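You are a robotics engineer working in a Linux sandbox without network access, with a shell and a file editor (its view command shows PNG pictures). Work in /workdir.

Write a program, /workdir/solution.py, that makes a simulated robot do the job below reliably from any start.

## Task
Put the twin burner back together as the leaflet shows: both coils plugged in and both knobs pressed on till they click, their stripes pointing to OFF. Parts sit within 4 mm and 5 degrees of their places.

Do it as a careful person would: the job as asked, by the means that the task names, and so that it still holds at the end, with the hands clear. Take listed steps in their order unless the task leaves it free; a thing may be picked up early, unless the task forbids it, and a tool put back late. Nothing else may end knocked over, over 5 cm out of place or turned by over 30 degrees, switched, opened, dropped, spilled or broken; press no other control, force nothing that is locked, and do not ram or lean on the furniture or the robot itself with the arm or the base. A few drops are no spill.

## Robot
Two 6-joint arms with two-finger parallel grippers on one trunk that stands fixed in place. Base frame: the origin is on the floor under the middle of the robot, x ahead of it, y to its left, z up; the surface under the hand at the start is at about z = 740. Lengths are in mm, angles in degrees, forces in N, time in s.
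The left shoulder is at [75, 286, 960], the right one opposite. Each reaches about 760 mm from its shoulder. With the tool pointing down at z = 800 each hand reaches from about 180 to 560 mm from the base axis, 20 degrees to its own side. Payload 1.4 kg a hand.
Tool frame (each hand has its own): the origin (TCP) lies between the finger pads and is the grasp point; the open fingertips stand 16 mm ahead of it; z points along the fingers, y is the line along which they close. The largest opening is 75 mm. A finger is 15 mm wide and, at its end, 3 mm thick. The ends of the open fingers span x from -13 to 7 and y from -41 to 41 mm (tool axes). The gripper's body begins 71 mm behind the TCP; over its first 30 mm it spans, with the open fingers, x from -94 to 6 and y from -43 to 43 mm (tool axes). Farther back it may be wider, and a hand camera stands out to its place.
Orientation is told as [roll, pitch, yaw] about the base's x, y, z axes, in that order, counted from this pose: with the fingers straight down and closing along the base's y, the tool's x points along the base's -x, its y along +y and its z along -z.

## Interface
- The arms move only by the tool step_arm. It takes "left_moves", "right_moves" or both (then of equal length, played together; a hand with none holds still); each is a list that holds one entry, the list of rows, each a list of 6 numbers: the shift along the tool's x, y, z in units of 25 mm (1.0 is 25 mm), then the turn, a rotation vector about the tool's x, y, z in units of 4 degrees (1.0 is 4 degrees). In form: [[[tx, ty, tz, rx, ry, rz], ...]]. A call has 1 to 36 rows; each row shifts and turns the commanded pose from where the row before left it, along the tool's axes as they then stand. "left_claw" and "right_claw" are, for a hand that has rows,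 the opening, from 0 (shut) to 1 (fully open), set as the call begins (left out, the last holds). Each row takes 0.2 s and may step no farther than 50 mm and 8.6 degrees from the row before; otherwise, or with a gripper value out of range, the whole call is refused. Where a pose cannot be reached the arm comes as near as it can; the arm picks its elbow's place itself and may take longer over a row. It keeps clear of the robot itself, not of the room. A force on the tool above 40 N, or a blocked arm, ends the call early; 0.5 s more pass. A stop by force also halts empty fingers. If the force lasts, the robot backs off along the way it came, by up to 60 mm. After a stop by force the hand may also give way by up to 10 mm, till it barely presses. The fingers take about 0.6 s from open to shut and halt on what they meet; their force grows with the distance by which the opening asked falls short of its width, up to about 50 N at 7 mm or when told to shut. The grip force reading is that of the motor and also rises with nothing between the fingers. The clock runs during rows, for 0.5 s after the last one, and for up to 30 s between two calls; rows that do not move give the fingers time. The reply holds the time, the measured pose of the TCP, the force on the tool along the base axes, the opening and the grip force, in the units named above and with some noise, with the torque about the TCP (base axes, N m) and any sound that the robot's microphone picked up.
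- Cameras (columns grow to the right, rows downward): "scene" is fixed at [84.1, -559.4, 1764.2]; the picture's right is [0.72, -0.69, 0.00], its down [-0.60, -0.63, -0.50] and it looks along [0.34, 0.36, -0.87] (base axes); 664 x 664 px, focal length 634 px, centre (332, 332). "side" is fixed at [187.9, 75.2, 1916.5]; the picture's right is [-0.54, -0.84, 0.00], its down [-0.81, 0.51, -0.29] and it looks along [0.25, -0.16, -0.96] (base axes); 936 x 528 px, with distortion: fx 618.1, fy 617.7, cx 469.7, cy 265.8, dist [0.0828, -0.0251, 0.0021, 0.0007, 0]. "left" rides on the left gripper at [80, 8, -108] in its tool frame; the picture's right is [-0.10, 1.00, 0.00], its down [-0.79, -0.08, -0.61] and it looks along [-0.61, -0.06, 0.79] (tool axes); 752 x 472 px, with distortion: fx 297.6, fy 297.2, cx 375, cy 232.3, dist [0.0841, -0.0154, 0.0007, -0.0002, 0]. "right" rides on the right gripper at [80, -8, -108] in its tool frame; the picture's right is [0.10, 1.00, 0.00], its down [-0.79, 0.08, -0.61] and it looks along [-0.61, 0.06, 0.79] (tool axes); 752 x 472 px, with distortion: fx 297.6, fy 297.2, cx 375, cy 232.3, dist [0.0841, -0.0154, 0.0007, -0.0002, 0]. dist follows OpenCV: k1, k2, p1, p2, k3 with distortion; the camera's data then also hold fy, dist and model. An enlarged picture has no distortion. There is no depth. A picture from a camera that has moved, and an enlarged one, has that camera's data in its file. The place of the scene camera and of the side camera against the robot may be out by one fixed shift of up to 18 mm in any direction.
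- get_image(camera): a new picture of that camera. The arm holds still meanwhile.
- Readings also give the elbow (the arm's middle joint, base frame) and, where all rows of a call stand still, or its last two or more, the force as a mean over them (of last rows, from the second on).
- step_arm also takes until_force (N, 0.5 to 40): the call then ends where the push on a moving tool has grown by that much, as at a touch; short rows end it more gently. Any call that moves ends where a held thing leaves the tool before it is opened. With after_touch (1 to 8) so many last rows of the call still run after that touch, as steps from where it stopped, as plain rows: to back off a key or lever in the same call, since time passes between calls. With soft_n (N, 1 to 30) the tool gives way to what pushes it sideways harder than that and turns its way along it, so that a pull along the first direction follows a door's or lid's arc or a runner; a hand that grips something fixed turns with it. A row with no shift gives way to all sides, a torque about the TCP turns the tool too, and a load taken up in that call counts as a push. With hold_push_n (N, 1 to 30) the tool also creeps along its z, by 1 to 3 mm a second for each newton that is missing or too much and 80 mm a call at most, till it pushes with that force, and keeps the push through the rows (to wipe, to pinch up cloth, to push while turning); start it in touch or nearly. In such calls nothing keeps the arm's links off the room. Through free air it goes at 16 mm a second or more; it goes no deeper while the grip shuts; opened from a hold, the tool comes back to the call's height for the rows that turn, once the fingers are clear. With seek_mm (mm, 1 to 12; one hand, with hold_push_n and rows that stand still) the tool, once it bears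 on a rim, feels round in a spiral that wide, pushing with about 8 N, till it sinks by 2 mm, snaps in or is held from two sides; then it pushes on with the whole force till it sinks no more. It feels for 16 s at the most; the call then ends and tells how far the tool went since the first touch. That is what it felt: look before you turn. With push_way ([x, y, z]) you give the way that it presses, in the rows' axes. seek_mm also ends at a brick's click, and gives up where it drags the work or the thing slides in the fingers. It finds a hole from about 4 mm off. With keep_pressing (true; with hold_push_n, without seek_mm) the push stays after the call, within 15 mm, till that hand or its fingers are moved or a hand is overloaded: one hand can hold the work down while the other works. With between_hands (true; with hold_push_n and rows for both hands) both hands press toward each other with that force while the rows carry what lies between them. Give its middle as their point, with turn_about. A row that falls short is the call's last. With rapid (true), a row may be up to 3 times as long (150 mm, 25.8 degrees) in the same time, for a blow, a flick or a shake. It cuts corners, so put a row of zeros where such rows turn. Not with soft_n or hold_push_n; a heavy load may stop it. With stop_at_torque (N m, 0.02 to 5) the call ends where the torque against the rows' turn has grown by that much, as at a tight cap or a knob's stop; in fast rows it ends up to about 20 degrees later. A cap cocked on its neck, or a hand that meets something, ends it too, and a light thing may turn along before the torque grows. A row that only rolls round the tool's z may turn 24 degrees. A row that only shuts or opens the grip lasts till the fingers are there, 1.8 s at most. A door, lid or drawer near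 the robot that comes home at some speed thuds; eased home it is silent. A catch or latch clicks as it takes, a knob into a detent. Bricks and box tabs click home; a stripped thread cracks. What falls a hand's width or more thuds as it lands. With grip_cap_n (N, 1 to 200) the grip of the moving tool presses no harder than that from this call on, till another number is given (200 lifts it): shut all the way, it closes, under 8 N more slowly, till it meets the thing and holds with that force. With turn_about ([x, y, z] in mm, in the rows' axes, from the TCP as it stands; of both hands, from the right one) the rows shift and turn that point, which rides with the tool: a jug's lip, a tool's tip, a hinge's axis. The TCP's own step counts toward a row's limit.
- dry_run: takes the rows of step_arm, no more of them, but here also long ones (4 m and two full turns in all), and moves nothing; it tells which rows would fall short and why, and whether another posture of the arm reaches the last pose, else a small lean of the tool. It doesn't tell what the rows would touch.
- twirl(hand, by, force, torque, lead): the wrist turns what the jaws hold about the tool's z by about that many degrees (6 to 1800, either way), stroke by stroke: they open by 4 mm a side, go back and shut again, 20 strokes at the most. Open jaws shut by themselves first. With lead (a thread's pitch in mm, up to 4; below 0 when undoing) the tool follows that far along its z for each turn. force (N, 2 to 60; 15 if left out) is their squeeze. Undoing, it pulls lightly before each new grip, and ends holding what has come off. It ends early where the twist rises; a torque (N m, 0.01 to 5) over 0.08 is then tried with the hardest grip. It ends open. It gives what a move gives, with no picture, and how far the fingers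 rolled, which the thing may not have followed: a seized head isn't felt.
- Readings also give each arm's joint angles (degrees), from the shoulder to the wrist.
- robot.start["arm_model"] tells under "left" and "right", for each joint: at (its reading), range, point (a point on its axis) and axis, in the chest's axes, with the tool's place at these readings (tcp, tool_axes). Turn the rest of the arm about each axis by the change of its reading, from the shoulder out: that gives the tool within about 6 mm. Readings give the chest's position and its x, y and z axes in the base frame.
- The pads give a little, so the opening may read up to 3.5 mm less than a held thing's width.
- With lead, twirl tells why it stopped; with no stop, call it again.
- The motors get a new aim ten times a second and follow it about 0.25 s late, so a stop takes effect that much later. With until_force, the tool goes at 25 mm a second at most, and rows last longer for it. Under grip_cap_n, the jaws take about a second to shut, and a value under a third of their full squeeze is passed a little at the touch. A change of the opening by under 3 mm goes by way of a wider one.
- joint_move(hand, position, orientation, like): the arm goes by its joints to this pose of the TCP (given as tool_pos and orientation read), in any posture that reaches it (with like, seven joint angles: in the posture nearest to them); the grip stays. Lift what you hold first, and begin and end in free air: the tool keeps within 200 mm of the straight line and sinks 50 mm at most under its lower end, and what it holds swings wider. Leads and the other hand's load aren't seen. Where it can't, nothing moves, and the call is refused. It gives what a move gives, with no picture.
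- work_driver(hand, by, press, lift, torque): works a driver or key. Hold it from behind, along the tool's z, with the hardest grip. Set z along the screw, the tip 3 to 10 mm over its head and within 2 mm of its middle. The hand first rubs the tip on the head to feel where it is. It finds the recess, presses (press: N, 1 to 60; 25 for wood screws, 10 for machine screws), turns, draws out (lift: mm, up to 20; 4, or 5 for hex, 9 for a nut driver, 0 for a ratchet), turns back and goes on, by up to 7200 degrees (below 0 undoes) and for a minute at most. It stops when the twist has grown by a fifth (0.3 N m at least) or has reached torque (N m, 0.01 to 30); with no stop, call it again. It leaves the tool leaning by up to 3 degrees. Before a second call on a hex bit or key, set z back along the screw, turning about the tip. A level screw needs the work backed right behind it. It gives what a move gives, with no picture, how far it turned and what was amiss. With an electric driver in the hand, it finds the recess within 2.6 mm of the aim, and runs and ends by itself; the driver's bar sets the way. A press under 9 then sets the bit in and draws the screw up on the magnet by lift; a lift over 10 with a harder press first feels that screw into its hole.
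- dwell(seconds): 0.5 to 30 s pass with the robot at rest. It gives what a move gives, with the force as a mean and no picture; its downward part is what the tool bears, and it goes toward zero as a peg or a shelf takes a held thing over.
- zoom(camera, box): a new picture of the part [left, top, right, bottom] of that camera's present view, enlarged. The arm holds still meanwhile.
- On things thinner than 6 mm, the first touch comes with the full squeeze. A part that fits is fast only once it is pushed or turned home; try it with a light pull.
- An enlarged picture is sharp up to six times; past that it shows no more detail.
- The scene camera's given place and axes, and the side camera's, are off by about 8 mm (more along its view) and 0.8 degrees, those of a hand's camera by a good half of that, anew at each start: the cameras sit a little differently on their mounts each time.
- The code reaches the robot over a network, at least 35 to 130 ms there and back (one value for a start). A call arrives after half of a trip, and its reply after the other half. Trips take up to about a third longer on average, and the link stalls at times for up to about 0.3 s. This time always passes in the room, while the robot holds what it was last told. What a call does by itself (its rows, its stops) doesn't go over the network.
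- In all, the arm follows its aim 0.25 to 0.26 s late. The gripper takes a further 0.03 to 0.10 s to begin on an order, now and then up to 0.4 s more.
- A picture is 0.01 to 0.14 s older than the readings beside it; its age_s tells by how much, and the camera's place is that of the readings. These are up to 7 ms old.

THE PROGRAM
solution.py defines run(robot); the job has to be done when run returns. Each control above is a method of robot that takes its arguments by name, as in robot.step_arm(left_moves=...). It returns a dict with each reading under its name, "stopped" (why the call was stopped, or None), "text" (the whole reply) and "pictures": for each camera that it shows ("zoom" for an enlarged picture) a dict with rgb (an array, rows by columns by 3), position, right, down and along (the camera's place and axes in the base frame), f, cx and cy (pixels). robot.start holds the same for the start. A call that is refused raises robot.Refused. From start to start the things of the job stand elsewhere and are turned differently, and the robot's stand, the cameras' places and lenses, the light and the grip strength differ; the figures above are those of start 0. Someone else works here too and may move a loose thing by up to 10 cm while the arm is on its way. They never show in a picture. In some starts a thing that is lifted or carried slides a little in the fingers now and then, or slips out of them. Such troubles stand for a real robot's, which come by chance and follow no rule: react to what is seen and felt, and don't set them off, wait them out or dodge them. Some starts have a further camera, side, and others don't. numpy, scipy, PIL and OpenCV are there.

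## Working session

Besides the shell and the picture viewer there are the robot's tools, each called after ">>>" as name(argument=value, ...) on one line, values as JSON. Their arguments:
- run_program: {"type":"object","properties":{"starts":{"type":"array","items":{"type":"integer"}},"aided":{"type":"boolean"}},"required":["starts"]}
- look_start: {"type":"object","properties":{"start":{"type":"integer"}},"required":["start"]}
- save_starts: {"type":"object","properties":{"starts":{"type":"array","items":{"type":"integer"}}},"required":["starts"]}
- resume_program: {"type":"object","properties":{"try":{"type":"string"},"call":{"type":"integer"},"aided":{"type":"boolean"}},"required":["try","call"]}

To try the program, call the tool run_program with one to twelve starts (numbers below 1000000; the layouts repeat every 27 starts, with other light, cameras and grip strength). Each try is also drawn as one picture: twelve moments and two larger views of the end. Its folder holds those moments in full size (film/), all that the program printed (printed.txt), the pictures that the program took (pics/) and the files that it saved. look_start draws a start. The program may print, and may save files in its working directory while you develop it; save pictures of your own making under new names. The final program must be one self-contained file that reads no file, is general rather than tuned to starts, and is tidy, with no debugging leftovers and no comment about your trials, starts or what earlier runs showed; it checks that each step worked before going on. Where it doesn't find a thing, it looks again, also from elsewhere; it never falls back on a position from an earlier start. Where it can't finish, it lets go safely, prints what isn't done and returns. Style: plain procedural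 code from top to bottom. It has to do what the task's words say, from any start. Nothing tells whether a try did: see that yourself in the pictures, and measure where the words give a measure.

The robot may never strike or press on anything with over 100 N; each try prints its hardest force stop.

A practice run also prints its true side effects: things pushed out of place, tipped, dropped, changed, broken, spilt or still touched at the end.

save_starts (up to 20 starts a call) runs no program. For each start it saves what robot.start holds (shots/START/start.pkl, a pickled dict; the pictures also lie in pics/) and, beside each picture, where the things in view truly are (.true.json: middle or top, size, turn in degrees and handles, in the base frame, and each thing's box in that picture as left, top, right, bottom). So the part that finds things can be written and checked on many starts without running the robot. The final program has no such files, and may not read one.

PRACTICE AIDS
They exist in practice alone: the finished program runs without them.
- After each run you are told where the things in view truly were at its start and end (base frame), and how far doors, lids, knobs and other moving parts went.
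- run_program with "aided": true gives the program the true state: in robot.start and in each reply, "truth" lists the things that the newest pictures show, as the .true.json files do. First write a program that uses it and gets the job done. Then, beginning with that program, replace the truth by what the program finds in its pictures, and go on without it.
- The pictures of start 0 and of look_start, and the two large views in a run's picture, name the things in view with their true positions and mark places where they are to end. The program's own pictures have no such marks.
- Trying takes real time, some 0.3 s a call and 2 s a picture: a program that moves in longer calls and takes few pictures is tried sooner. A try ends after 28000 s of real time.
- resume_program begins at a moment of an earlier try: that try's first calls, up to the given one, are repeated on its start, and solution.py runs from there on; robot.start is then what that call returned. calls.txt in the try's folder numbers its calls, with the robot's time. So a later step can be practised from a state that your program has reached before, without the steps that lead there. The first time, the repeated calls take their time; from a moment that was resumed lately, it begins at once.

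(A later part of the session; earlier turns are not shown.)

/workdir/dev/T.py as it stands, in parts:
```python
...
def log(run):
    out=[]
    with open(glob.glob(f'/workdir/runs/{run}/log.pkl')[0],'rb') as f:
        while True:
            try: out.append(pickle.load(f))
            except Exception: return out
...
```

```bash
cd /workdir/dev; cat tl.py d0_log.py; ./py tl.py 025_start11081 171 184 | cut -c1-220
```

```text
from T import *
run=sys.argv[1]; a=int(sys.argv[2]) if len(sys.argv)>2 else 0; b=int(sys.argv[3]) if len(sys.argv)>3 else 9999
for tag,d in log(run):
    if not a<=d['call']<=b: continue
    if tag=='play':
        print(d['call'],'%.0f'%d['t'],'play',d['by'],d['hand'][0],d['tool'][:3,3].round(1),'err',gap(d['goal'],d['tool']).round(1))
    elif tag=='call' and d['name']!='get_image' and d['name']!='zoom':
        r=d['reply']; h='left' if 'left_moves' in d['kw'] else 'right'
        ex={k:v for k,v in d['kw'].items() if 'moves' not in k}
        import re
        s=re.findall(r'(?im)^.*(?:heard).*$',r['text'])
        if ex or r['stopped'] or s or 'F' in sys.argv: print(d['call'],'   ',ex,'w',r.get(h+'_width'),'F',r.get(h+'_mean force',r.get(h+'_ft_force')),(r['stopped'] or '')[:70],s)
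    elif tag=='view': print(d['call'],'  view',d['view']['id'],d['hand'][0],'f%.0f'%d['view']['f'][0])
    elif tag=='fit' and d['by'] not in ('<listcomp>','discover_base','measure_mount'):
        r=d['result']; print(d['call'],'    fit',d['by'],'%.2f %d'%(r['share'],r['count']),r['pose'][:3,3].round(1),'yaw %.1f tilt %.1f'%(yaw_of(r['pose']),tilt_of(r['pose'])),'d',gap(d['guess'],r['pose']).round(1))
    elif tag=='state': print(d['call'],'STATE',d['name'],d['cell']['base'][:3,3],yaw_of(d['cell']['base']))
    elif tag=='msg': print(d['call'],'MSG',d['text'])


# ---- dev logging
import pickle as _pk, time as _time
_LOG = dict(f=None, views=0, truth=None, t=0, calls=0)
def note(tag, **d):
    if _LOG['f'] is None: _LOG['f'] = open('log.pkl', 'wb')
    _pk.dump((tag, dict(d, t=_LOG['t'], call=_LOG['calls'])), _LOG['f']); _LOG['f'].flush()
class Wrapped:
    def __init__(s, robot):
        s._r = robot; s.start = robot.start; s.Refused = robot.Refused; _LOG['truth'] = robot.start.get('truth')
        note('start', start={k: v for k, v in robot.start.items() if k != 'pictures'})
    def __getattr__(s, name):
        def call(**kw):
            r = getattr(s._r, name)(**kw); _LOG['calls'] += 1
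            _LOG['t'] = r.get('t', _LOG['t']); _LOG['truth'] = r.get('truth') or _LOG['truth']
            note('call', name=name, kw=kw, reply={k: v for k, v in r.items() if k != 'pictures'})
            return r
        return call
_make_view, _fit, _play = make_view, fit, play
def make_view(arm, picture):
    v = _make_view(arm, picture); _LOG['views'] += 1; v['id'] = _LOG['views']
    note('view', view={k: x for k, x in v.items() if k not in ('rgb', 'free')}, png=cv2.imencode('.png', picture['rgb'])[1], width=arm['width'], hand=arm['hand'], truth=_LOG['truth'])
    return v
def fit(model, views, guess, spread, *a, **k):
    r = _fit(model, views, guess, spread, *a, **k); U = []
    for v in views:
        if 'id' in v:
            E = model(apply(inverse(r['pose']), v['pose'][:3, 3])); u, n = edge_pixels(v, r['pose'], E); ok = is_free(v, u)
            U.append((v['id'], u.astype(np.float32), np.where(ok, np.abs(edge_candidates(v, u, n, E[:, 9], 3)[0]).min(1) < 1.05, 2).astype(np.int8)))
    import sys
    note('fit', by=sys._getframe(1).f_code.co_name, result=r, guess=guess, spread=spread, U=U)
    return r
def play(arm, path, *a, **k):
    q0 = arm['q']; r = _play(arm, path, *a, **k)
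    import sys
    note('play', by=sys._getframe(1).f_code.co_name, hand=arm['hand'], q0=q0, want=path[-1], q=arm['q'], aim=arm['aim'], lead=leads(arm, arm['q']), learnt=arm['learnt'].copy(), tool=tool_pose(arm), goal=tool_pose(arm, path[-1]))
    return r
def keep(cell, tag):
    note('state', name=tag, cell=dict(cell, **{'last seen': [], 'fumbled': None, 'robot': None}, arms=[{k: v for k, v in a.items() if k not in ('robot', 'other')} for a in cell['arms']]))
def say(*a):
    if a[0] == 'FAIL': print(*a[1:-1], a[-1][:90], _LOG['calls'])
    note('msg', text=' '.join(str(np.round(x, 1)) if isinstance(x, (float, np.ndarray)) else str(x) for x in a))
def truth_of(name):
    return sorted([t for t in _LOG['truth'] if t['name'] == name], key=lambda t: -t['centre'][1])
np.set_printoptions(precision=2, suppress=True, linewidth=200)
_run, _achieve = run, achieve
def achieve(cell, step, *what):
    r = _achieve(cell, step, *what)
    if r is None and step not in (withdraw, recover): keep(cell, 'n%d' % len(cell['done']))
    return r
def run(robot):
    _run(Wrapped(robot))
171   view 61 r f679
171     fit find_laid 0.76 105 [318.5 -42.5 799.4] yaw 0.3 tilt 0.8 d [-0.6 -0.   2.8  0.5  0.3  0. ]
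171     fit find_laid 1.00 48 [317.5 -40.1 776.8] yaw 0.2 tilt 0.3 d [ 0.4  0.3  0.   0.  -0.  -0. ]
171 MSG inspect ring -1 0.8 [ 1.  -2.3  2.8  0.5  0.3 -0. ]
172     {'right_claw': 0.0} w 0.2 F [-5.0, -8.5, 0.4]  []
172 258 play swing r [283.1   5.5 853. ] err [-9.6 -3.  -0.5 -0.4  0.4  1.3]
173     {'right_claw': 0.0} w 0.2 F [-6.18, -6.15, 0.79]  []
173 260 play glide r [295.3  14.9 840.7] err [ 2.7  6.5  5.7  1.5 -1.2  0.1]
174   view 62 r f298
174     fit find_laid 0.72 67 [317.3 -38.5 799.5] yaw 0.3 tilt 0.9 d [ 0.7 -0.   0.1  0.1 -0.  -0. ]
174 MSG draw sees 0.7 [-1.2  4.   0.1  0.1 -0.  -0. ]
175 263 play glide r [287.3   9.5 818.8] err [-4.1 -3.1 -1.4 -0.2  0.2  0.2]
176 264 play settle r [289.1  10.1 817.5] err [-2.  -2.2 -2.6 -0.4  0.4 -0. ]
177 265 play settle r [288.3   8.7 816.5] err [-2.7 -3.6 -3.6 -0.7  0.5  0. ]
178 266 play settle r [288.2   8.9 816.5] err [-3.  -3.3 -3.5 -0.5  0.4 -0.1]
178 MSG draw [-3.2 -3.6 -3.6 -0.5 -0.   0. ] [-0.4  0.9  0. ]
179 268 play glide r [282.6  18.1 819.3] err [-4.1 -4.9 -0.9 -0.5  0.4  0.3]
180 270 play settle r [283.1  19.4 818.3] err [-3.3 -3.1 -1.9 -0.8  0.5  0.1]
181 271 play settle r [282.6  19.  817.1] err [-3.8 -3.7 -3.  -0.8  0.7 -0.1]
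182 272 play settle r [283.5  18.6 816.7] err [-2.9 -4.2 -3.4 -0.7  0.5  0.1]
182 MSG draw [-3.2 -4.4 -3.5 -0.5 -0.   1.3] [-0.4  0.9  0. ]
183 274 play glide r [289.7   6.8 838.1] err [-3.2 -2.4 -2.  -0.4  0.1  0.3]
184 275 play glide r [288.4   3.2 854.6] err [-1.3 -3.6  1.1  0.3 -0.2 -0.1]
```

```bash
cd /workdir/dev; ./py - <<'E'
from T import *
L=log('025_start11081')
D=np.degrees
for t,d in L:
    if t=='play' and (170<=d['call']<=184 or 268<=d['call']<=273):
        print(d['call'],d['by'][:6],'q0',D(d['q0']).round(1),'want-q0',D(d['want']-d['q0']).round(2),'q-want',D(d['q']-d['want']).round(2),'aim-q',D(d['aim']-d['q']).round(2), 'learnt',D(d['learnt'].mean(0)).round(1))
    if t=='call' and d['call'] in (175,176,177,178,272,273): print('   ', d['reply']['text'][:700].replace('\n',' | '))
E
```

```text
172 swing q0 [47.5 15.  83.3 78.2 91.  -0.1] want-q0 [  2.98  23.29  -1.12 -17.15  -0.23  24.93] q-want [ 0.85 -1.12  2.13 -0.35 -0.05 -0.42] aim-q [-0.61  3.19 -3.73 -1.03 -0.86  1.21] learnt [-0.6  0.8 -1.2 -0.   0.  -0.1]
173 glide q0 [51.3 37.2 84.3 60.7 90.7 24.4] want-q0 [-0.85  2.48  0.01 -3.13  0.05  0.42] q-want [ 0.27 -0.87 -0.2  -0.99 -0.03  0.21] aim-q [-1.2   3.33 -3.54 -0.39 -0.89  0.58] learnt [-0.7  1.2 -1.2  0.3  0.  -0.2]
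    t: 262.6 | left_tool_pos: [285.7, 393.6, 954.7] | left_orientation: [-3.1, 1.8, 17.6] | left_ft_force: [3.9, 1.3, 0.7] | left_mean force: [4.05, 1.07, 1.31] | left_moment: [0.05, 0.16, 0.06] | left_width: 0.0 | left_grip_force: 36.4 | left_joint angles: [-23.5, 5.7, 0.0, 104.7, 71.7, 87.1, -5.9] | left_elbow: [101.4, 315.9, 1225.0] | right_tool_pos: [283.0, 3.0, 820.2] | right_orientation: [-1.5, 1.4, 25.8] | right_ft_force: [1.6, 0.4, 3.4] | right_mean force: [0.82, 0.06, 3.68] | right_moment: [-0.18, -0.03, 0.09] | right_width: 0.2 | right_grip_force: 41.0 | right_joint angles: [51.1, 40.7, 0.0, 86.5, 54.6, 90.7, 25.3] | right_elbow: [179.5, -150.6, 1158.9] | right joints allow a turn about the tool's z of: [90.0, -150.0] | ches
175 glide q0 [50.7 38.8 84.1 56.6 90.7 25. ] want-q0 [ 0.21  2.61  0.83 -1.38  0.03  0.27] q-want [ 0.17 -0.67  1.58 -0.64 -0.02  0.  ] aim-q [-0.47  3.53 -1.78 -0.21 -0.9   0.67] learnt [-0.7  1.2 -1.2  0.6  0.  -0.2]
    t: 263.9 | left_tool_pos: [285.7, 393.6, 954.7] | left_orientation: [-3.1, 1.8, 17.6] | left_ft_force: [4.2, 1.4, 0.9] | left_mean force: [4.32, 1.55, 1.06] | left_moment: [0.04, 0.15, 0.02] | left_width: 0.0 | left_grip_force: 35.9 | left_joint angles: [-23.5, 5.7, 0.0, 104.7, 71.7, 87.1, -5.9] | left_elbow: [101.4, 315.9, 1225.0] | right_tool_pos: [284.8, 3.7, 818.9] | right_orientation: [-1.6, 1.0, 25.8] | right_ft_force: [-3.0, -4.6, 1.7] | right_mean force: [-2.54, -4.65, 2.57] | right_moment: [-0.06, 0.19, 0.1] | right_width: 0.2 | right_grip_force: 41.0 | right_joint angles: [51.1, 40.9, 0.0, 86.5, 54.2, 91.0, 25.4] | right_elbow: [183.7, -151.8, 1158.7] | right joints allow a turn about the tool's z of: [90.0, -150.0] | ch
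176 settle q0 [51.1 40.8 86.6 54.6 90.7 25.3] want-q0 [ 0.    0.   -0.52 -0.4   0.39  0.  ] q-want [-0.02  0.16  0.47 -0.03 -0.11  0.  ] aim-q [-0.44  3.37 -2.67 -0.45  1.11  0.66] learnt [-0.7  1.2 -1.2  0.6  0.1 -0.2]
    t: 265.1 | left_tool_pos: [285.7, 393.6, 954.7] | left_orientation: [-3.1, 1.8, 17.6] | left_ft_force: [3.7, 1.1, 1.1] | left_mean force: [4.13, 1.61, 1.21] | left_moment: [0.09, 0.2, 0.06] | left_width: 0.0 | left_grip_force: 37.1 | left_joint angles: [-23.5, 5.7, 0.0, 104.7, 71.7, 87.1, -5.9] | left_elbow: [102.8, 319.4, 1222.0] | right_tool_pos: [283.9, 2.2, 818.0] | right_orientation: [-1.9, 1.4, 25.8] | right_ft_force: [-4.4, -6.7, 0.8] | right_mean force: [-4.25, -6.03, 1.01] | right_moment: [0.14, 0.03, 0.07] | right_width: 0.2 | right_grip_force: 41.3 | right_joint angles: [51.1, 41.1, 0.0, 86.5, 54.5, 91.1, 25.4] | right_elbow: [180.0, -150.1, 1158.4] | right joints allow a turn about the tool's z of: [90.0, -150.0] | che
177 settle q0 [51.1 40.9 86.5 54.2 91.  25.3] want-q0 [ 0.    0.   -0.72  0.3   0.    0.  ] q-want [0.01 0.18 0.72 0.01 0.1  0.  ] aim-q [-0.45  3.19 -2.91  1.62  1.01  0.66] learnt [-0.7  1.2 -1.2  0.6  0.1 -0.2]
    t: 266.3 | left_tool_pos: [285.7, 393.6, 954.7] | left_orientation: [-3.1, 1.8, 17.6] | left_ft_force: [4.0, 1.6, 1.7] | left_mean force: [4.4, 1.28, 0.76] | left_moment: [0.07, 0.16, 0.09] | left_width: 0.0 | left_grip_force: 36.6 | left_joint angles: [-23.5, 5.7, 0.0, 104.7, 71.7, 87.1, -5.9] | left_elbow: [102.8, 319.4, 1222.0] | right_tool_pos: [283.8, 2.4, 818.0] | right_orientation: [-1.9, 1.4, 25.7] | right_ft_force: [-4.1, -5.7, -0.2] | right_mean force: [-3.96, -6.58, 0.77] | right_moment: [0.16, 0.06, 0.1] | right_width: 0.2 | right_grip_force: 42.0 | right_joint angles: [51.1, 41.1, 0.0, 86.4, 54.5,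 91.1, 25.5] | right_elbow: [180.0, -150.1, 1158.4] | right joints allow a turn about the tool's z of: [90.0, -150.0] | che
178 settle q0 [51.1 41.1 86.5 54.5 91.1 25.3] want-q0 [ 0.    0.   -1.01  0.3   0.    0.  ] q-want [ 0.02  0.02  0.98 -0.28 -0.01  0.11] aim-q [-0.47  3.17 -3.17  1.9   1.02  0.55] learnt [-0.7  1.2 -1.2  0.7  0.1 -0.2]
179 glide q0 [51.1 41.1 86.5 54.5 91.1 25.4] want-q0 [ 1.18  1.38 -3.43  1.57 -0.35  1.23] q-want [ 0.06 -0.67  1.52 -0.2   0.01 -0.2 ] aim-q [-0.34  3.55 -3.72  1.97 -0.93  0.87] learnt [-0.7  1.2 -1.2  0.7  0.1 -0.2]
180 settle q0 [52.3 41.8 84.6 55.9 90.8 26.4] want-q0 [ 0.    0.   -0.44 -0.88  0.   -0.3 ] q-want [0.12 0.11 0.45 0.43 0.04 0.02] aim-q [-0.45  3.44 -2.65 -0.84 -0.97 -0.99] learnt [-0.7  1.2 -1.2  0.7  0.1 -0.2]
181 settle q0 [52.5 41.9 84.6 55.4 90.8 26.2] want-q0 [ 0.    0.   -0.63 -0.33  0.   -0.86] q-want [ 0.07  0.19  0.61  0.35 -0.05  0.13] aim-q [-0.52  3.25 -2.81 -0.76 -0.92 -1.1 ] learnt [-0.7  1.2 -1.2  0.7  0.1 -0.2]
182 settle q0 [52.5 42.1 84.6 55.4 90.8 25.4] want-q0 [ 0.    0.   -0.93  0.    0.32  0.3 ] q-want [-0.01  0.02  0.96 -0.09  0.02 -0.12] aim-q [-0.51  3.23 -3.16 -0.67  1.04  0.79] learnt [-0.7  1.2 -1.2  0.7  0.1 -0.2]
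183 glide q0 [52.5 42.2 84.6 55.3 91.1 25.6] want-q0 [-2.03 -2.73 -1.03  3.3  -0.35 -0.76] q-want [ 0.22 -0.25  0.99 -0.29  0.15 -0.13] aim-q [-1.3  -0.2  -3.2   2.06 -1.07 -0.84] learnt [-0.8  1.2 -1.2  0.8  0.  -0.1]
184 glide q0 [50.7 39.2 84.5 58.4 90.9 24.7] want-q0 [-0.   -1.13 -1.79  2.91 -0.    0.  ] q-want [-0.21 -1.18  1.67 -0.82 -0.04 -0.1 ] aim-q [-1.09  0.26 -3.4   2.42 -1.03 -0.74] learnt [-0.5  1.1 -1.2  0.9  0.  -0.1]
269 glide q0 [ 35.2  33.7  86.5  62.7  91.  -11.2] want-q0 [-1.46  3.18  1.34 -5.52 -0.07 -1.37] q-want [ 0.16 -0.34  1.66  0.07  0.05 -0.13] aim-q [-0.89  2.97 -1.38 -0.63  0.91 -0.7 ] learnt [-0.4  1.1 -1.1  0.6 -0.1  0. ]
271 settle q0 [ 33.9  36.6  89.5  57.3  91.  -12.7] want-q0 [ 0.   0.   0.  -2.   0.3  0.3] q-want [-0.03  0.05  0.06 -0.07 -0.24 -0.15] aim-q [-0.85  2.92 -1.44 -0.51  1.15  0.94] learnt [-0.4  1.1 -1.1  0.6  0.   0.1]
    t: 394.3 | left_tool_pos: [286.1, 393.5, 955.7] | left_orientation: [-3.4, 1.0, 17.4] | left_ft_force: [0.9, 0.4, 0.3] | left_mean force: [1.16, 0.38, 0.16] | left_moment: [-0.01, 0.08, 0.01] | left_width: 0.0 | left_grip_force: 36.4 | left_joint angles: [-23.6, 5.1, 0.0, 105.0, 71.3, 86.7, -6.2] | left_elbow: [98.4, 318.3, 1225.4] | right_tool_pos: [367.0, -108.0, 828.4] | right_orientation: [-0.3, 2.1, 46.2] | right_ft_force: [-2.8, -0.7, 2.8] | right_mean force: [-3.73, -1.81, 2.13] | right_moment: [-0.17, 0.05, 0.06] | right_width: 36.1 | right_grip_force: 0.1 | right_joint angles: [33.8, 37.9, 0.0, 89.5, 54.5, 90.7, -12.3] | right_elbow: [211.1, -201.5, 1169.7] | right joints allow a turn about the tool's z of: [130.0, -110
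272 glide q0 [ 33.9  36.6  89.6  55.2  91.  -12.5] want-q0 [-0.11  1.45 -0.17 -0.68 -0.11 -0.01] q-want [ 0.08 -0.15  0.14  0.   -0.19  0.19] aim-q [-0.9   2.97 -2.13 -0.55 -0.78  0.76] learnt [-0.4  1.1 -1.1  0.6  0.   0.1]
    1.47 times; it has an f, cx and cy of its own
```

```bash
cd /workdir/dev; ./py - <<'E'
from T import *
import glob,os
D=np.degrees
L=log('025_start11081')
for t,d in L:
    if t=='play' and 60<=d['call']<=95 and d['hand']=='right':
        mid=d['lead'].mean(0)-d['learnt'].mean(0)
        print(d['call'],d['by'][:6],'q-want',D(d['q']-d['want']).round(1),'aim-q',D(d['aim']-d['q']).round(1), 'learnt',D(d['learnt'].mean(0)).round(1))
    if t=='call' and d['call'] in (72,73): print('   ', d['reply']['stopped'], d['reply']['right_tool_pos'], len(d['kw']['right_moves'][0]) if 'right_moves' in d['kw'] else '', np.round(d['kw'].get('right_moves',[[0]])[0][:4],2))
for f in sorted(glob.glob('/workdir/runs/025*')):
    run=os.path.basename(f); L=log(run)
    print(run, [ (d['call'],d['reply']['stopped'][:45]) for t,d in L if t=='call' and d['reply'].get('stopped')])
    for h in ('left','right'):
        P=[d for t,d in L if t=='play' and d['hand']==h]
        le=np.array([D(d['learnt'].mean(0)) for d in P]); c=[d['call'] for d in P]
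        print('   ',h,'mean',le.mean(0).round(2),'max',np.abs(le).max(0).round(1),'n>0.9',(np.abs(le[:,:3]).max(1)>0.9).sum(),'of',len(P))
E
```

```text
61 swing q-want [ 0.1 -0.1  0.2  1.6 -0.1 -0.8] aim-q [-0.5 -1.1  0.8 -2.8  1.1  1.5] learnt [-0.  -0.1  0.1 -0.7  0.   0.1]
62 glide q-want [-0.1  0.3  0.1 -0.4 -0.   0. ] aim-q [-0.3  0.8  0.8 -1.5  1.1  0.8] learnt [-0.  -0.2  0.  -0.7  0.   0.1]
64 glide q-want [ 0.1 -0.2  0.2 -0.4 -0.1  0.1] aim-q [-0.5  1.1  0.6 -1.5 -0.8 -0.7] learnt [-0.  -0.1 -0.1 -0.6  0.   0.1]
66 glide q-want [ 0.2  0.  -0.2  0.   0.1 -0. ] aim-q [ 0.1  1.1  0.9 -1.7 -1.1 -0.8] learnt [-0.  -0.1  0.  -0.6  0.   0.1]
69 glide q-want [ 0.   0.1  0.  -0.5 -0.2 -0.1] aim-q [ 0.1 -1.5 -1.   1.8 -0.8 -0.2] learnt [-0.  -0.1 -0.  -0.6  0.   0.1]
71 glide q-want [ 0.1 -0.4 -0.1 -0.5 -0.2  0.1] aim-q [ 0.1 -1.  -1.1  2.  -0.6 -0.3] learnt [-0.  -0.1 -0.  -0.3  0.   0.1]
    stopped in row 3 (right hand): the held thing left the tool; the commanded pose is now the measured one [281.6, -307.8, 891.7] 13 [[-0.26  0.29  0.28  0.65  0.08 -0.23]
 [-0.2   0.68 -0.03  0.08 -0.   -0.64]
 [-0.21  0.91 -0.04  0.1  -0.01 -0.82]
 [-0.18  1.12 -0.06  0.13 -0.02 -0.96]]
72 swing q-want [-57.6 -40.8  57.6 -19.9  -2.6 -13.6] aim-q [0. 0. 0. 0. 0. 0.] learnt [-0.  -0.1 -0.  -0.3  0.   0.1]
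    None [281.1, -308.8, 892.4]  [0]
75 swing q-want [-0.6 -0.8  1.1 -0.4  0.  -0.9] aim-q [ 0.2  2.1 -2.   1.6 -1.   0.2] learnt [-0.   0.1 -0.3 -0.2 -0.   0. ]
79 swing q-want [-0.1 -1.8  1.2  0.9 -0.6 -1.1] aim-q [ 0.5  0.8 -0.5 -2.1  1.6  1.9] learnt [-0.   0.1 -0.2 -0.3  0.2  0.4]
80 glide q-want [ 0.1 -1.4  1.2  0.1  0.1 -0.2] aim-q [ 0.3  2.6 -0.5 -1.5  1.2  1.4] learnt [-0.   1.  -0.7 -0.3  0.2  0.4]
82 glide q-want [-0.  -0.5  1.  -0.4  0.1 -0.2] aim-q [-0.4  2.8 -2.3 -1.  -0.9 -0.2] learnt [-0.   1.  -1.2 -0.2  0.2  0.4]
84 settle q-want [-0.1 -0.  -0.1  0.4 -0.3 -0.4] aim-q [-0.3  2.4 -2.2 -1.5 -0.7  1.6] learnt [-0.   1.1 -1.2 -0.3  0.2  0.6]
85 glide q-want [-0.  -0.2 -0.1 -0.4 -0.   0.3] aim-q [-0.3  2.6 -2.1 -1.  -0.7  1.4] learnt [-0.   1.1 -1.2 -0.2  0.2  0.6]
86 settle q-want [-0.  -0.2 -0.  -0.3 -0.  -0.2] aim-q [-0.3  2.6 -2.1  1.1 -0.6 -0.1] learnt [-0.   1.1 -1.2 -0.1  0.2  0.7]
89 glide q-want [-0.  -0.3 -0.   0.3 -0.3 -0.1] aim-q [-0.2 -0.1 -2.2  1.4 -0.3  0.1] learnt [-0.   1.2 -1.1 -0.1  0.2  0.7]
91 glide q-want [-0.1 -1.1  0.5 -0.5 -0.  -0.1] aim-q [-0.1  0.4 -2.4  2.1 -0.3  0.2] learnt [-0.   0.7 -0.7 -0.   0.1  0.4]
92 swing q-want [ 1.2 -1.4  2.3 -1.2 -0.   0.4] aim-q [-0.8  3.5 -4.1  3.2  1.6  0.8] learnt [-0.   1.2 -1.2  0.4  0.1  0.4]
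93 glide q-want [ 0.9 -0.5  1.7 -0.5  0.3  0.4] aim-q [-1.3  3.1 -2.   0.5  1.3 -0.8] learnt [-0.5  1.2 -1.2  0.6  0.1  0.3]
95 glide q-want [ 0.2 -0.4  1.2  0.3  0.   0.4] aim-q [-1.2  3.  -1.6 -0.   1.3 -1.1] learnt [-0.6  1.2 -1.2  0.5  0.1  0.1]
025_start11081 [(72, 'stopped in row 3 (right hand): the held thing')]
    left mean [-0.03 -0.2  -0.02 -0.16 -0.07 -0.01] max [0.4 0.5 0.8 1.2 1.1 0.2] n>0.9 0 of 110
    right mean [-0.39  0.75 -0.86  0.36  0.03 -0.05] max [0.8 1.2 1.2 1.1 0.2 0.7] n>0.9 223 of 326
025_start1652 [(130, 'stopped in row 2 (right hand): the held thing')]
    left mean [-0.02 -0.14 -0.24  0.09 -0.03  0.02] max [0.1 0.6 1.1 0.7 0.2 0.3] n>0.9 2 of 144
    right mean [ 0.04  0.17 -0.29 -0.05  0.01  0.15] max [0.1 0.9 1.1 1.1 0.1 0.4] n>0.9 8 of 105
025_start17103 []
    left mean [-0.01 -0.09 -0.08 -0.13 -0.02 -0.05] max [0.1 0.7 0.5 0.7 0.4 0.5] n>0.9 0 of 151
    right mean [ 0.   -0.08 -0.1   0.03 -0.    0.02] max [0.1 0.4 0.5 0.7 0.1 0.3] n>0.9 0 of 64
025_start24341 []
    left mean [-0.02 -0.08 -0.04 -0.01  0.04 -0.04] max [0.1 0.3 0.6 0.4 0.2 0.2] n>0.9 0 of 70
    right mean [-0.03 -0.26 -0.18  0.19 -0.04 -0.06] max [0.2 0.7 1.  0.8 0.3 0.3] n>0.9 2 of 155
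025_start2626 []
    left mean [-0.   -0.1  -0.19  0.13 -0.    0.01] max [0.1 0.7 1.2 1.2 0.1 0.1] n>0.9 3 of 84
    right mean [-0.07 -0.16 -0.22  0.04 -0.05 -0.1 ] max [0.3 1.  1.1 0.7 0.3 0.4] n>0.9 2 of 154
025_start35116 []
    left mean [ 0.   -0.07 -0.17  0.07  0.01 -0.01] max [0.1 0.3 0.7 0.5 0.2 0.2] n>0.9 0 of 109
    right mean [-0.07 -0.14  0.11 -0.24 -0.01 -0.07] max [0.3 0.4 0.5 1.  0.2 0.4] n>0.9 0 of 125
025_start4058 []
    left mean [-0.03 -0.19  0.04 -0.06  0.02 -0.05] max [0.1 0.9 0.6 0.9 0.3 0.3] n>0.9 0 of 72
    right mean [-0.05 -0.2  -0.23  0.03 -0.01 -0.05] max [0.2 0.7 1.2 0.6 0.3 0.3] n>0.9 8 of 132
025_start55378 []
    left mean [-0.02  0.   -0.27  0.12  0.04 -0.04] max [0.2 0.3 1.  0.9 0.2 0.2] n>0.9 1 of 84
    right mean [ 0.03 -0.17  0.07 -0.05 -0.02  0.01] max [0.1 0.5 0.7 0.4 0.2 0.2] n>0.9 0 of 131
025_start6300 []
    left mean [ 0.04 -0.35  0.45 -0.6   0.06  0.05] max [0.2 1.2 1.2 1.2 0.4 0.4] n>0.9 17 of 100
    right mean [ 0.04 -0.11 -0.04 -0.07  0.03 -0.07] max [0.2 0.5 0.9 0.7 0.1 0.4] n>0.9 3 of 95
025_start67501 []
    left mean [-0.01 -0.35  0.24 -0.13 -0.02 -0.07] max [0.1 1.2 1.2 0.8 0.2 0.3] n>0.9 15 of 101
    right mean [-0.04 -0.25 -0.04  0.06  0.03 -0.11] max [0.1 1.1 1.2 1.2 0.2 0.6] n>0.9 5 of 154
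```

```bash
cd /workdir/dev; ./py - <<'E'
from T import *
D=np.degrees
for run in ('025_start6300','025_start67501'):
  L=log(run); print(run); k=0
  for t,d in L:
    if t=='play' and d['hand']=='left' and d['by']=='swing':
        print(d['call'],d['by'][:6],'q',D(d['q']).round(0),'q-want',D(d['q']-d['want']).round(1),'aim-q',D(d['aim']-d['q']).round(1), 'learnt',D(d['learnt'].mean(0)).round(1))
    if t=='call' and (d['name'] not in ('step_arm','get_image','zoom') or 'reach' in d['reply']['text'] or 'short' in d['reply']['text']): print('   ',d['call'],d['name'],d['reply']['text'][-200:])
E
```

```text
025_start6300
1 swing q [-23.   5. 104.  71.  91.  -2.] q-want [0.1 0.1 0.2 0.2 0.9 0.8] aim-q [-0.5 -1.3  0.8 -1.2  0.  -1.6] learnt [ 0.   0.   0.  -0.1  0.  -0.1]
3 swing q [44. 24. 74. 82. 90. 18.] q-want [ 0.4  0.5  0.3 -0.5 -0.4 -0.1] aim-q [ 0.   1.  -1.3  1.5 -0.6  0.8] learnt [ 0.   0.   0.  -0.1  0.1 -0.1]
5 swing q [47. 40. 64. 83. 87. 42.] q-want [ 0.1  0.6 -0.4  0.7  0.1 -0.4] aim-q [ 0.3  1.1 -0.6  0.4 -0.9  1. ] learnt [-0.   0.   0.  -0.3  0.1 -0.1]
7 swing q [ 31.  29.  80.  75.  93. -96.] q-want [ 0.1  0.2  0.5 -0.5  0.1  0. ] aim-q [-0.5 -1.7  0.5 -0.9  0.9 -1. ] learnt [-0.   0.   0.  -0.2  0.  -0.1]
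9 swing q [ 15.  10. 103.  74.  90. -19.] q-want [-0.  -0.1  0.3 -0.5  0.2 -0.3] aim-q [-0.4 -1.2  0.7  1.3 -0.9  0.9] learnt [-0.   0.   0.  -0.2  0.  -0.1]
11 swing q [ 40.  -2. 122.  38.  89.  -3.] q-want [ 0.1  0.1  0.1 -0.1 -0.3 -0.2] aim-q [ 0.3 -1.2  1.  -1.3 -0.6  0.9] learnt [-0.   0.   0.  -0.2  0.1 -0.1]
13 swing q [ 35.  27.  79.  79.  90. -37.] q-want [-0.1  0.4  0.1 -0.4  0.8 -0.1] aim-q [-0.3  1.1 -1.1  1.2  0.2 -0.8] learnt [ 0.   0.   0.  -0.2 -0.2 -0.1]
15 swing q [-23.   6. 104.  74.  89.  -6.] q-want [ 0.1  0.1 -0.1 -0.3  0.3 -0.3] aim-q [-0.5 -1.3  1.2 -0.8 -1.2  1. ] learnt [ 0.   0.   0.  -0.  -0.3 -0.1]
29 swing q [-18.  -0. 107.  80.  89.  -1.] q-want [ 0.1 -0.  -0.1 -0.2 -0.1 -0.2] aim-q [ 0.3 -1.   1.1  1.2 -0.9  0.9] learnt [-0.   0.   0.   0.  -0.2 -0. ]
32 swing q [  1.  17. 117.  52.  89.  16.] q-want [ 0.   0.4  0.   1.2 -0.1 -0.4] aim-q [ 0.3  0.9  0.9 -2.2  0.9  1.2] learnt [-0.   0.   0.  -0.4 -0.1 -0. ]
43 swing q [42. 42. 68. 78. 94. 23.] q-want [ 0.3  0.2 -0.  -0.  -0.1 -0.1] aim-q [ 0.1  1.1 -1.2  2.1  1.6  0.9] learnt [-0.  -0.  -0.1 -0.   0.   0. ]
52 swing q [33. 24. 77. 82. 89. -1.] q-want [-0.1  0.1  0.3 -0.1  0.1  0.1] aim-q [-0.2 -1.6  0.7  1.1 -1.  -0.9] learnt [ 0.  -0.1 -0.2 -0.1 -0.   0. ]
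55 swing q [-26.   6. 104.  74.  89.  -6.] q-want [-0.1  0.5 -0.4  0.3 -0.1 -0.1] aim-q [-0.3 -1.7  1.4 -1.5 -0.9 -0.7] learnt [ 0.  -0.1 -0.1 -0.2 -0.   0.1]
86 swing q [-10.  34.  65.  76.  89.  -2.] q-want [ 0.1  0.4 -0.1 -0.1 -0.1 -0.3] aim-q [ 0.3  1.2 -1.   1.2  1.1  1.1] learnt [ 0.  -0.1 -0.1 -0.1  0.   0.1]
89 swing q [  2.  59.  47.  79.  89. -28.] q-want [ 0.1  1.  -1.4  1.8 -0.2  0.7] aim-q [ 0.3  0.8  0.3 -0.7 -0.7 -1.4] learnt [ 0.  -0.  -0.  -0.7  0.   0. ]
101 swing q [40. 40. 81. 62. 89. 22.] q-want [-0.2 -0.5 -0.2  0.2  0.  -0.3] aim-q [ 0.6 -2.1  1.3 -1.4  1.3  1.2] learnt [ 0.  -0.6  0.2 -0.5  0.   0. ]
109 swing q [33. 17. 82. 79. 89. -1.] q-want [-0.5  0.   0.1 -0.4 -0.  -0.3] aim-q [ 0.1 -1.8 -0.8  1.2  0.9 -0.4] learnt [ 0.2 -0.3  0.2 -0.3  0.   0. ]
112 swing q [-25.   6. 104.  75.  89.  -6.] q-want [ 0.2  0.6 -0.7  0.5  0.2  0.1] aim-q [-0.5 -2.   1.8 -1.8 -1.1 -0.9] learnt [ 0.1 -0.2  0.2 -0.4  0.  -0. ]
141 swing q [19. 46. 45. 79. 89. -2.] q-want [-0.   0.9 -1.2  0.9 -0.3 -0.1] aim-q [0.4 0.7 0.3 0.2 1.2 0.9] learnt [ 0.1 -0.1  0.1 -0.6  0.   0. ]
144 swing q [18. 63. 38. 65. 95. 13.] q-want [-0.1  1.7 -2.9  2.  -0.5 -0.8] aim-q [-0.3  0.2  1.9 -3.6  1.5  1.6] learnt [ 0.1 -0.1  1.  -1.2  0.2  0.1]
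156 swing q [ 36.  15. 116.  36. 100.  31.] q-want [-0.1 -0.1 -0.2  0.4 -0.1 -0.3] aim-q [ 0.5 -2.3  1.5 -2.3  1.4  1.1] learnt [ 0.  -0.3  0.9 -0.3  0.1  0.1]
186 swing q [33. 18. 79. 83. 89. -1.] q-want [-0.   0.4 -0.7  0.5 -0.  -0.1] aim-q [ 0.3 -1.8 -0.2  0.4 -0.7 -0.5] learnt [ 0.1 -0.2  0.  -0.3  0.2  0.2]
189 swing q [-25.   6. 103.  75.  89.  -5.] q-want [ 0.1  0.7 -1.1  0.5  0.2  0.3] aim-q [-0.4 -2.   2.1 -2.  -1.  -1. ] learnt [ 0.1 -0.2  0.4 -0.2  0.1  0. ]
232 swing q [27. 63. 19. 89. 90. -2.] q-want [ 0.2  6.9 -9.4  6.9  0.1 -0.2] aim-q [ 0.2 -5.1  8.6 -5.6  0.9  1. ] learnt [ 0.  -1.2  1.2 -1.2  0.1  0.1]
236 swing q [-7. 36. 74. 78. 89. -1.] q-want [-0.1 -0.2  2.5 -2.3  0.1  0.7] aim-q [-0.3 -2.1 -0.8  0.4 -1.   0.1] learnt [ 0.  -0.7  0.7 -0.7  0.  -0.2]
238 swing q [ 23.  64.  40.  50.  71. -31.] q-want [ 0.2  0.4 -0.8  0.6 -0.1  0.3] aim-q [ 0.2  1.2  0.1 -2.6 -0.9 -1.1] learnt [ 0.  -0.4  0.4 -0.5  0.  -0.1]
252 swing q [ -4.   7. 135.   5.  97.   7.] q-want [-0.1 -0.5  0.9 -0.7 -0.3 -0.4] aim-q [-0.3 -1.6  1.3 -2.   1.2  1.2] learnt [ 0.  -0.9  1.2 -1.1  0.   0. ]
260 swing q [-5. 43. 69. 79. 89. -2.] q-want [-0.2  1.  -1.1  0.4 -0.  -0.3] aim-q [-0.2  0.5  0.7  0.2 -0.9 -0.5] learnt [ 0.1 -0.2  0.5 -0.5  0.  -0. ]
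262 swing q [-6. 36. 87. 62. 90. -1.] q-want [ 0.2  0.6 -1.1  2.  -0.1 -0.1] aim-q [-0.6 -2.4  2.3 -3.4  1.   0.9] learnt [-0.1 -0.4  0.6 -1.2  0.   0. ]
276 swing q [ 47.  15. 110.  47.  95.  44.] q-want [-0.3  0.1 -0.4  0.3 -0.2 -0.6] aim-q [ 0.7 -1.9  1.9 -2.   1.2  1.4] learnt [-0.  -0.5  0.6 -0.5  0.1  0. ]
298 swing q [51. 40. 71. 81. 89. -1.] q-want [-0.2  0.3 -0.4  0.4  0.1 -0.1] aim-q [ 0.6  1.2 -0.4  0.6  0.8 -0.6] learnt [ 0.1 -0.2  0.2 -0.2  0.1  0.1]
301 swing q [-26.   6. 104.  75.  90.  -6.] q-want [-0.2  0.4 -0.8  0.5  0.6  0.1] aim-q [-0.2 -1.7  1.9  0.5  0.2 -0.9] learnt [ 0.1 -0.1  0.2 -0.3  0.  -0. ]
365 swing q [-26.   6. 104.  74.  89.  -6.] q-want [-0.   0.7 -0.6  0.4  0.  -0.1] aim-q [ 0.5  0.4 -0.2 -1.7 -1.   0.9] learnt [ 0.1 -0.3  0.1 -0.3  0.  -0. ]
025_start67501
1 swing q [-23.   6. 104.  71.  90.  -2.] q-want [ 0.4  0.4 -0.1  0.1  0.4  0.5] aim-q [-0.8 -1.6  1.2 -1.2 -1.3 -1.2] learnt [ 0.   0.   0.  -0.  -0.1  0. ]
3 swing q [43. 24. 74. 82. 89. 18.] q-want [-0.1  0.2  0.3 -0.  -0.7 -0.2] aim-q [ 0.5  1.3 -1.4  1.1 -0.5  1. ] learnt [ 0.   0.   0.  -0.   0.1  0. ]
5 swing q [ 60.  53.  40.  81. 100.  55.] q-want [-0.1  0.3 -0.1  0.3  0.  -0. ] aim-q [ 0.5  1.6 -1.   0.9  1.1  0.8] learnt [ 0.   0.   0.  -0.2  0.1  0. ]
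7 swing q [32. 19. 92. 74. 90.  0.] q-want [-0.1  0.3  0.1 -0.4  0.3 -0.2] aim-q [-0.3 -1.7  1.  -0.9 -1.  -0.6] learnt [ 0.   0.   0.  -0.   0.1  0. ]
9 swing q [ 54.  15. 103.  38.  96.  12.] q-want [-0.2  0.3  0.6 -0.6 -0.2 -0.1] aim-q [ 0.6 -1.7  0.5 -0.8  1.2  0.9] learnt [ 0.  -0.1  0.  -0.   0.2  0. ]
11 swing q [ 46.  40.  55.  81.  89. -25.] q-want [ 0.2 -0.1  0.6 -0.3  0.2  0. ] aim-q [-0.6  1.7 -1.6  1.3 -1.  -0.8] learnt [-0.1 -0.1  0.  -0.   0.1  0. ]
13 swing q [43. 27. 71. 80. 94. 47.] q-want [ 0.1  0.3  0.2 -0.   0.3  0.3] aim-q [-0.6 -1.9  0.8 -1.   0.8  0.5] learnt [-0.1 -0.1  0.   0.   0.   0. ]
15 swing q [-23.   6. 103.  72.  91.  -4.] q-want [ 0.3  0.1 -0.   0.2  0.4  0.5] aim-q [-0.8 -1.5  1.1 -1.2 -1.3 -1.2] learnt [-0.1 -0.1  0.  -0.1 -0.1  0. ]
29 swing q [ -1.   6. 102.  81.  90.   1.] q-want [-0.2  0.1  0.7 -0.2 -0.  -0. ] aim-q [ 0.6  1.  -1.7  1.3 -1.   0.8] learnt [-0.1 -0.1 -0.3 -0.  -0.   0. ]
32 swing q [ -4.  22. 109.  52.  90. -19.] q-want [ 0.1  0.4 -0.2  0.8  0.1  0.6] aim-q [-0.6  1.   1.1 -1.9 -1.  -1.4] learnt [-0.1 -0.  -0.1 -0.1 -0.  -0. ]
44 swing q [32. 39. 72. 68. 86. 13.] q-want [ 0.2 -0.1  0.4 -0.5 -0.  -0.5] aim-q [ 0.3  1.3 -1.8  1.8 -1.8  1.3] learnt [ 0.  -0.2  0.   0.1  0.  -0.1]
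55 swing q [46. 34. 62. 80. 90.  0.] q-want [ 0.1 -0.3  0.5 -0.  -0.2 -0.2] aim-q [ 0.4 -1.6 -1.6  1.3  1.3 -0.5] learnt [ 0.  -0.2 -0.   0.1  0.1  0. ]
58 swing q [-23.   7. 103.  72.  91.  -4.] q-want [ 0.5  0.3 -0.   0.1  0.8  0.3] aim-q [-0.9 -1.7  1.1 -1.1  0.2 -1.1] learnt [ 0.  -0.1 -0.   0.   0.1 -0.1]
87 swing q [ 0. 35. 63. 74. 91.  0.] q-want [ 0.1  0.6 -0.6  0.6  0.1  0. ] aim-q [ 0.3  1.  -0.5  0.6 -1.   0.7] learnt [ 0.  -0.1 -0.  -0.2  0.  -0.1]
90 swing q [  7.  61.  42.  78.  91. -24.] q-want [ 0.   0.9 -1.2  0.6  0.1  0.5] aim-q [ 0.4  1.   0.1  0.3 -1.  -1.4] learnt [ 0.  -0.1 -0.  -0.4  0.  -0.1]
101 swing q [53. 53. 59. 69. 90. 11.] q-want [ 0.2  0.   0.5 -0.  -0.4  0.1] aim-q [ 0.2 -2.4  0.6 -0.8 -0.2  0.7] learnt [ 0.  -0.2  0.3 -0.1  0.  -0. ]
109 swing q [45. 27. 69. 76. 91.  0.] q-want [ 0.1  0.1 -0.1  0.2  0.1 -0.3] aim-q [-0.5 -1.9  1.4  0.9  0.9 -0.5] learnt [-0.  -0.3  0.2 -0.2  0.  -0. ]
112 swing q [-23.   7. 102.  72.  91.  -3.] q-want [ 0.6  0.4 -0.3  0.1  0.3  0.4] aim-q [-1.  -1.8  1.5 -1.4 -1.3 -1.2] learnt [-0.  -0.2  0.1 -0.2  0.  -0.2]
158 swing q [28. 46. 47. 71. 91.  0.] q-want [ 0.1  0.4 -0.6  0.7 -0.1  0.1] aim-q [ 0.3  1.3 -0.4  0.5  1.   0.6] learnt [-0.  -0.1  0.1 -0.4  0.  -0.1]
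161 swing q [ 2. 41. 63. 80. 91.  1.] q-want [ 0.   0.5 -0.2  0.2  0.2  0.2] aim-q [-0.5 -2.3  1.2  0.6 -1.1  0.4] learnt [-0.  -0.3  0.1 -0.2 -0.1 -0.1]
163 swing q [ 21.  61.  48.  32.  71. -24.] q-want [ 0.   0.6 -0.8  0.6  0.2  0.1] aim-q [ 0.4  1.3 -0.3 -2.4 -1.3 -1. ] learnt [-0.  -0.2  0.  -0.1 -0.  -0. ]
173 swing q [26. 61. 39. 55. 91. -0.] q-want [-0.   0.4 -0.3  0.5 -0.2 -0.1] aim-q [ 0.4 -2.8 -0.5  0.8  1.1  0.8] learnt [ 0.  -0.5  0.2 -0.1 -0.1 -0. ]
175 swing q [ 2. 40. 63. 80. 90.  0.] q-want [-0.1  0.  -0.2  0.4 -0.1  0.1] aim-q [-0.3 -2.1  1.2  0.6 -0.9  0.6] learnt [ 0.  -0.3  0.1 -0.1  0.  -0.1]
177 swing q [ 20.  62.  46.  33.  71. -25.] q-want [-0.1  0.8 -1.4  0.9  0.2  0.1] aim-q [ 0.5  1.1  0.4 -2.6 -1.2 -1. ] learnt [ 0.  -0.2  0.1 -0.3  0.  -0. ]
187 swing q [26. 63. 35. 57. 91.  0.] q-want [ 0.2  1.3 -2.3  1.8  0.   0.2] aim-q [ 0.3  0.4  1.7 -0.5  0.9  0.6] learnt [-0.  -0.3  0.3 -0.1  0.   0. ]
189 swing q [-23.   7. 103.  72.  91.  -4.] q-want [ 0.3  0.5 -0.2 -0.2  0.1  0.3] aim-q [-0.7 -1.9  1.3  1.1 -1.  -1. ] learnt [-0.  -0.2  0.2 -0.  -0.  -0.1]
232 swing q [ 2. 41. 63. 80. 90.  1.] q-want [ 0.3  0.4 -0.3  0.3 -0.   0.5] aim-q [ 0.1  1.2 -0.6  0.8  1.   0.3] learnt [-0.  -0.1  0.1 -0.1 -0.  -0.2]
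234 swing q [ 22.  61.  49.  23.  80. -11.] q-want [-0.1 -0.2  0.1 -0.2  0.1 -0.2] aim-q [ 0.5  2.2 -1.1 -1.6 -1.2 -0.7] learnt [-0.  -0.1  0.1 -0.1 -0.  -0.1]
244 swing q [26. 62. 37. 50. 91. -0.] q-want [ 0.  -0.1 -1.2  0.3 -0.1 -0. ] aim-q [ 0.4 -2.9  0.2  0.5  1.   0.7] learnt [ 0.  -0.9  0.1 -0.5  0.  -0.1]
248 swing q [ 2. 40. 63. 80. 91.  1.] q-want [ 0.2  0.1 -0.1 -0.1  0.3  0.2] aim-q [-0.6 -2.4  1.2  0.8 -1.2  0.5] learnt [ 0.  -0.6  0.  -0.3 -0.1 -0.1]
250 swing q [ 23.  60.  49.  32.  83. -12.] q-want [ 0.   0.2 -0.5  0.2  0.1 -0.1] aim-q [ 0.4  1.5 -0.5 -2.  -1.1 -0.7] learnt [ 0.  -0.3  0.  -0.2 -0.1 -0.1]
264 swing q [25. 60. 38. 55. 91. -0.] q-want [-0.1 -0.2 -2.   0.9 -0.3 -0.1] aim-q [ 0.5 -3.   1.2 -0.   1.2  0.8] learnt [ 0.  -1.   0.8 -0.4  0.1 -0.1]
268 swing q [ 24.  63.  40.  48.  86. -10.] q-want [ 0.1  0.9 -1.4  1.2  0.6  1. ] aim-q [-0.5  0.6  2.8 -2.8 -1.6 -1.8] learnt [-0.  -0.9  1.2 -0.6 -0.2 -0.3]
281 swing q [ 44.  19. 115.  14.  83. -11.] q-want [-0.2 -0.6  0.7 -0.6 -0.3 -0. ] aim-q [ 0.6 -2.6  0.9 -2.7 -1.   0.6] learnt [-0.  -0.7  1.2 -0.4  0.  -0.1]
312 swing q [45. 28. 64. 79. 90.  0.] q-want [-0.2  1.  -1.3  0.7 -0.4  0. ] aim-q [0.6 0.4 0.6 0.2 1.3 0.6] learnt [ 0.  -0.7  0.3  0.1  0.1 -0.1]
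315 swing q [-23.   6. 103.  72.  91.  -4.] q-want [ 0.2 -0.1  0.2  0.3  0.9  0.3] aim-q [-0.6 -1.5  1.  -1.2  0.2 -1. ] learnt [ 0.  -0.4  0.2 -0.1  0.  -0.1]
368 swing q [34. 46. 51. 57. 91.  0.] q-want [ 0.1  1.  -2.   0.8 -0.4  0.1] aim-q [ 0.3  0.6  1.1 -2.3 -0.5  0.6] learnt [ 0.  -0.2  0.1 -0.2  0.2 -0.1]
371 swing q [-22.   7. 103.  72.  91.  -3.] q-want [ 0.7  0.1  0.1 -0.   0.6  0.5] aim-q [-1.1 -1.4  1.   1.  -1.1 -1.4] learnt [-0.1 -0.1  0.1 -0.1  0.1 -0.3]
432 swing q [34. 46. 53. 56. 91.  0.] q-want [ 0.1  1.  -1.4  0.3  0.   0.3] aim-q [ 0.2  0.7  0.3 -1.8  0.9  0.4] learnt [-0.  -0.1  0.  -0.1  0.1 -0.3]
435 swing q [-23.   7. 102.  72.  91.  -4.] q-want [ 0.4  0.5 -0.2  0.2  0.3  0.2] aim-q [-0.8 -1.8  1.3  0.9 -1.1 -1.2] learnt [-0.  -0.1  0.  -0.  -0.  -0.2]
476 swing q [-23.   7. 102.  72.  91.  -4.] q-want [ 0.1  0.1 -0.4  0.1  0.1  0. ] aim-q [-0.5 -1.3 -0.6 -1.2 -1.  -1. ] learnt [-0.  -0.   0.2 -0.1 -0.  -0.1]
```

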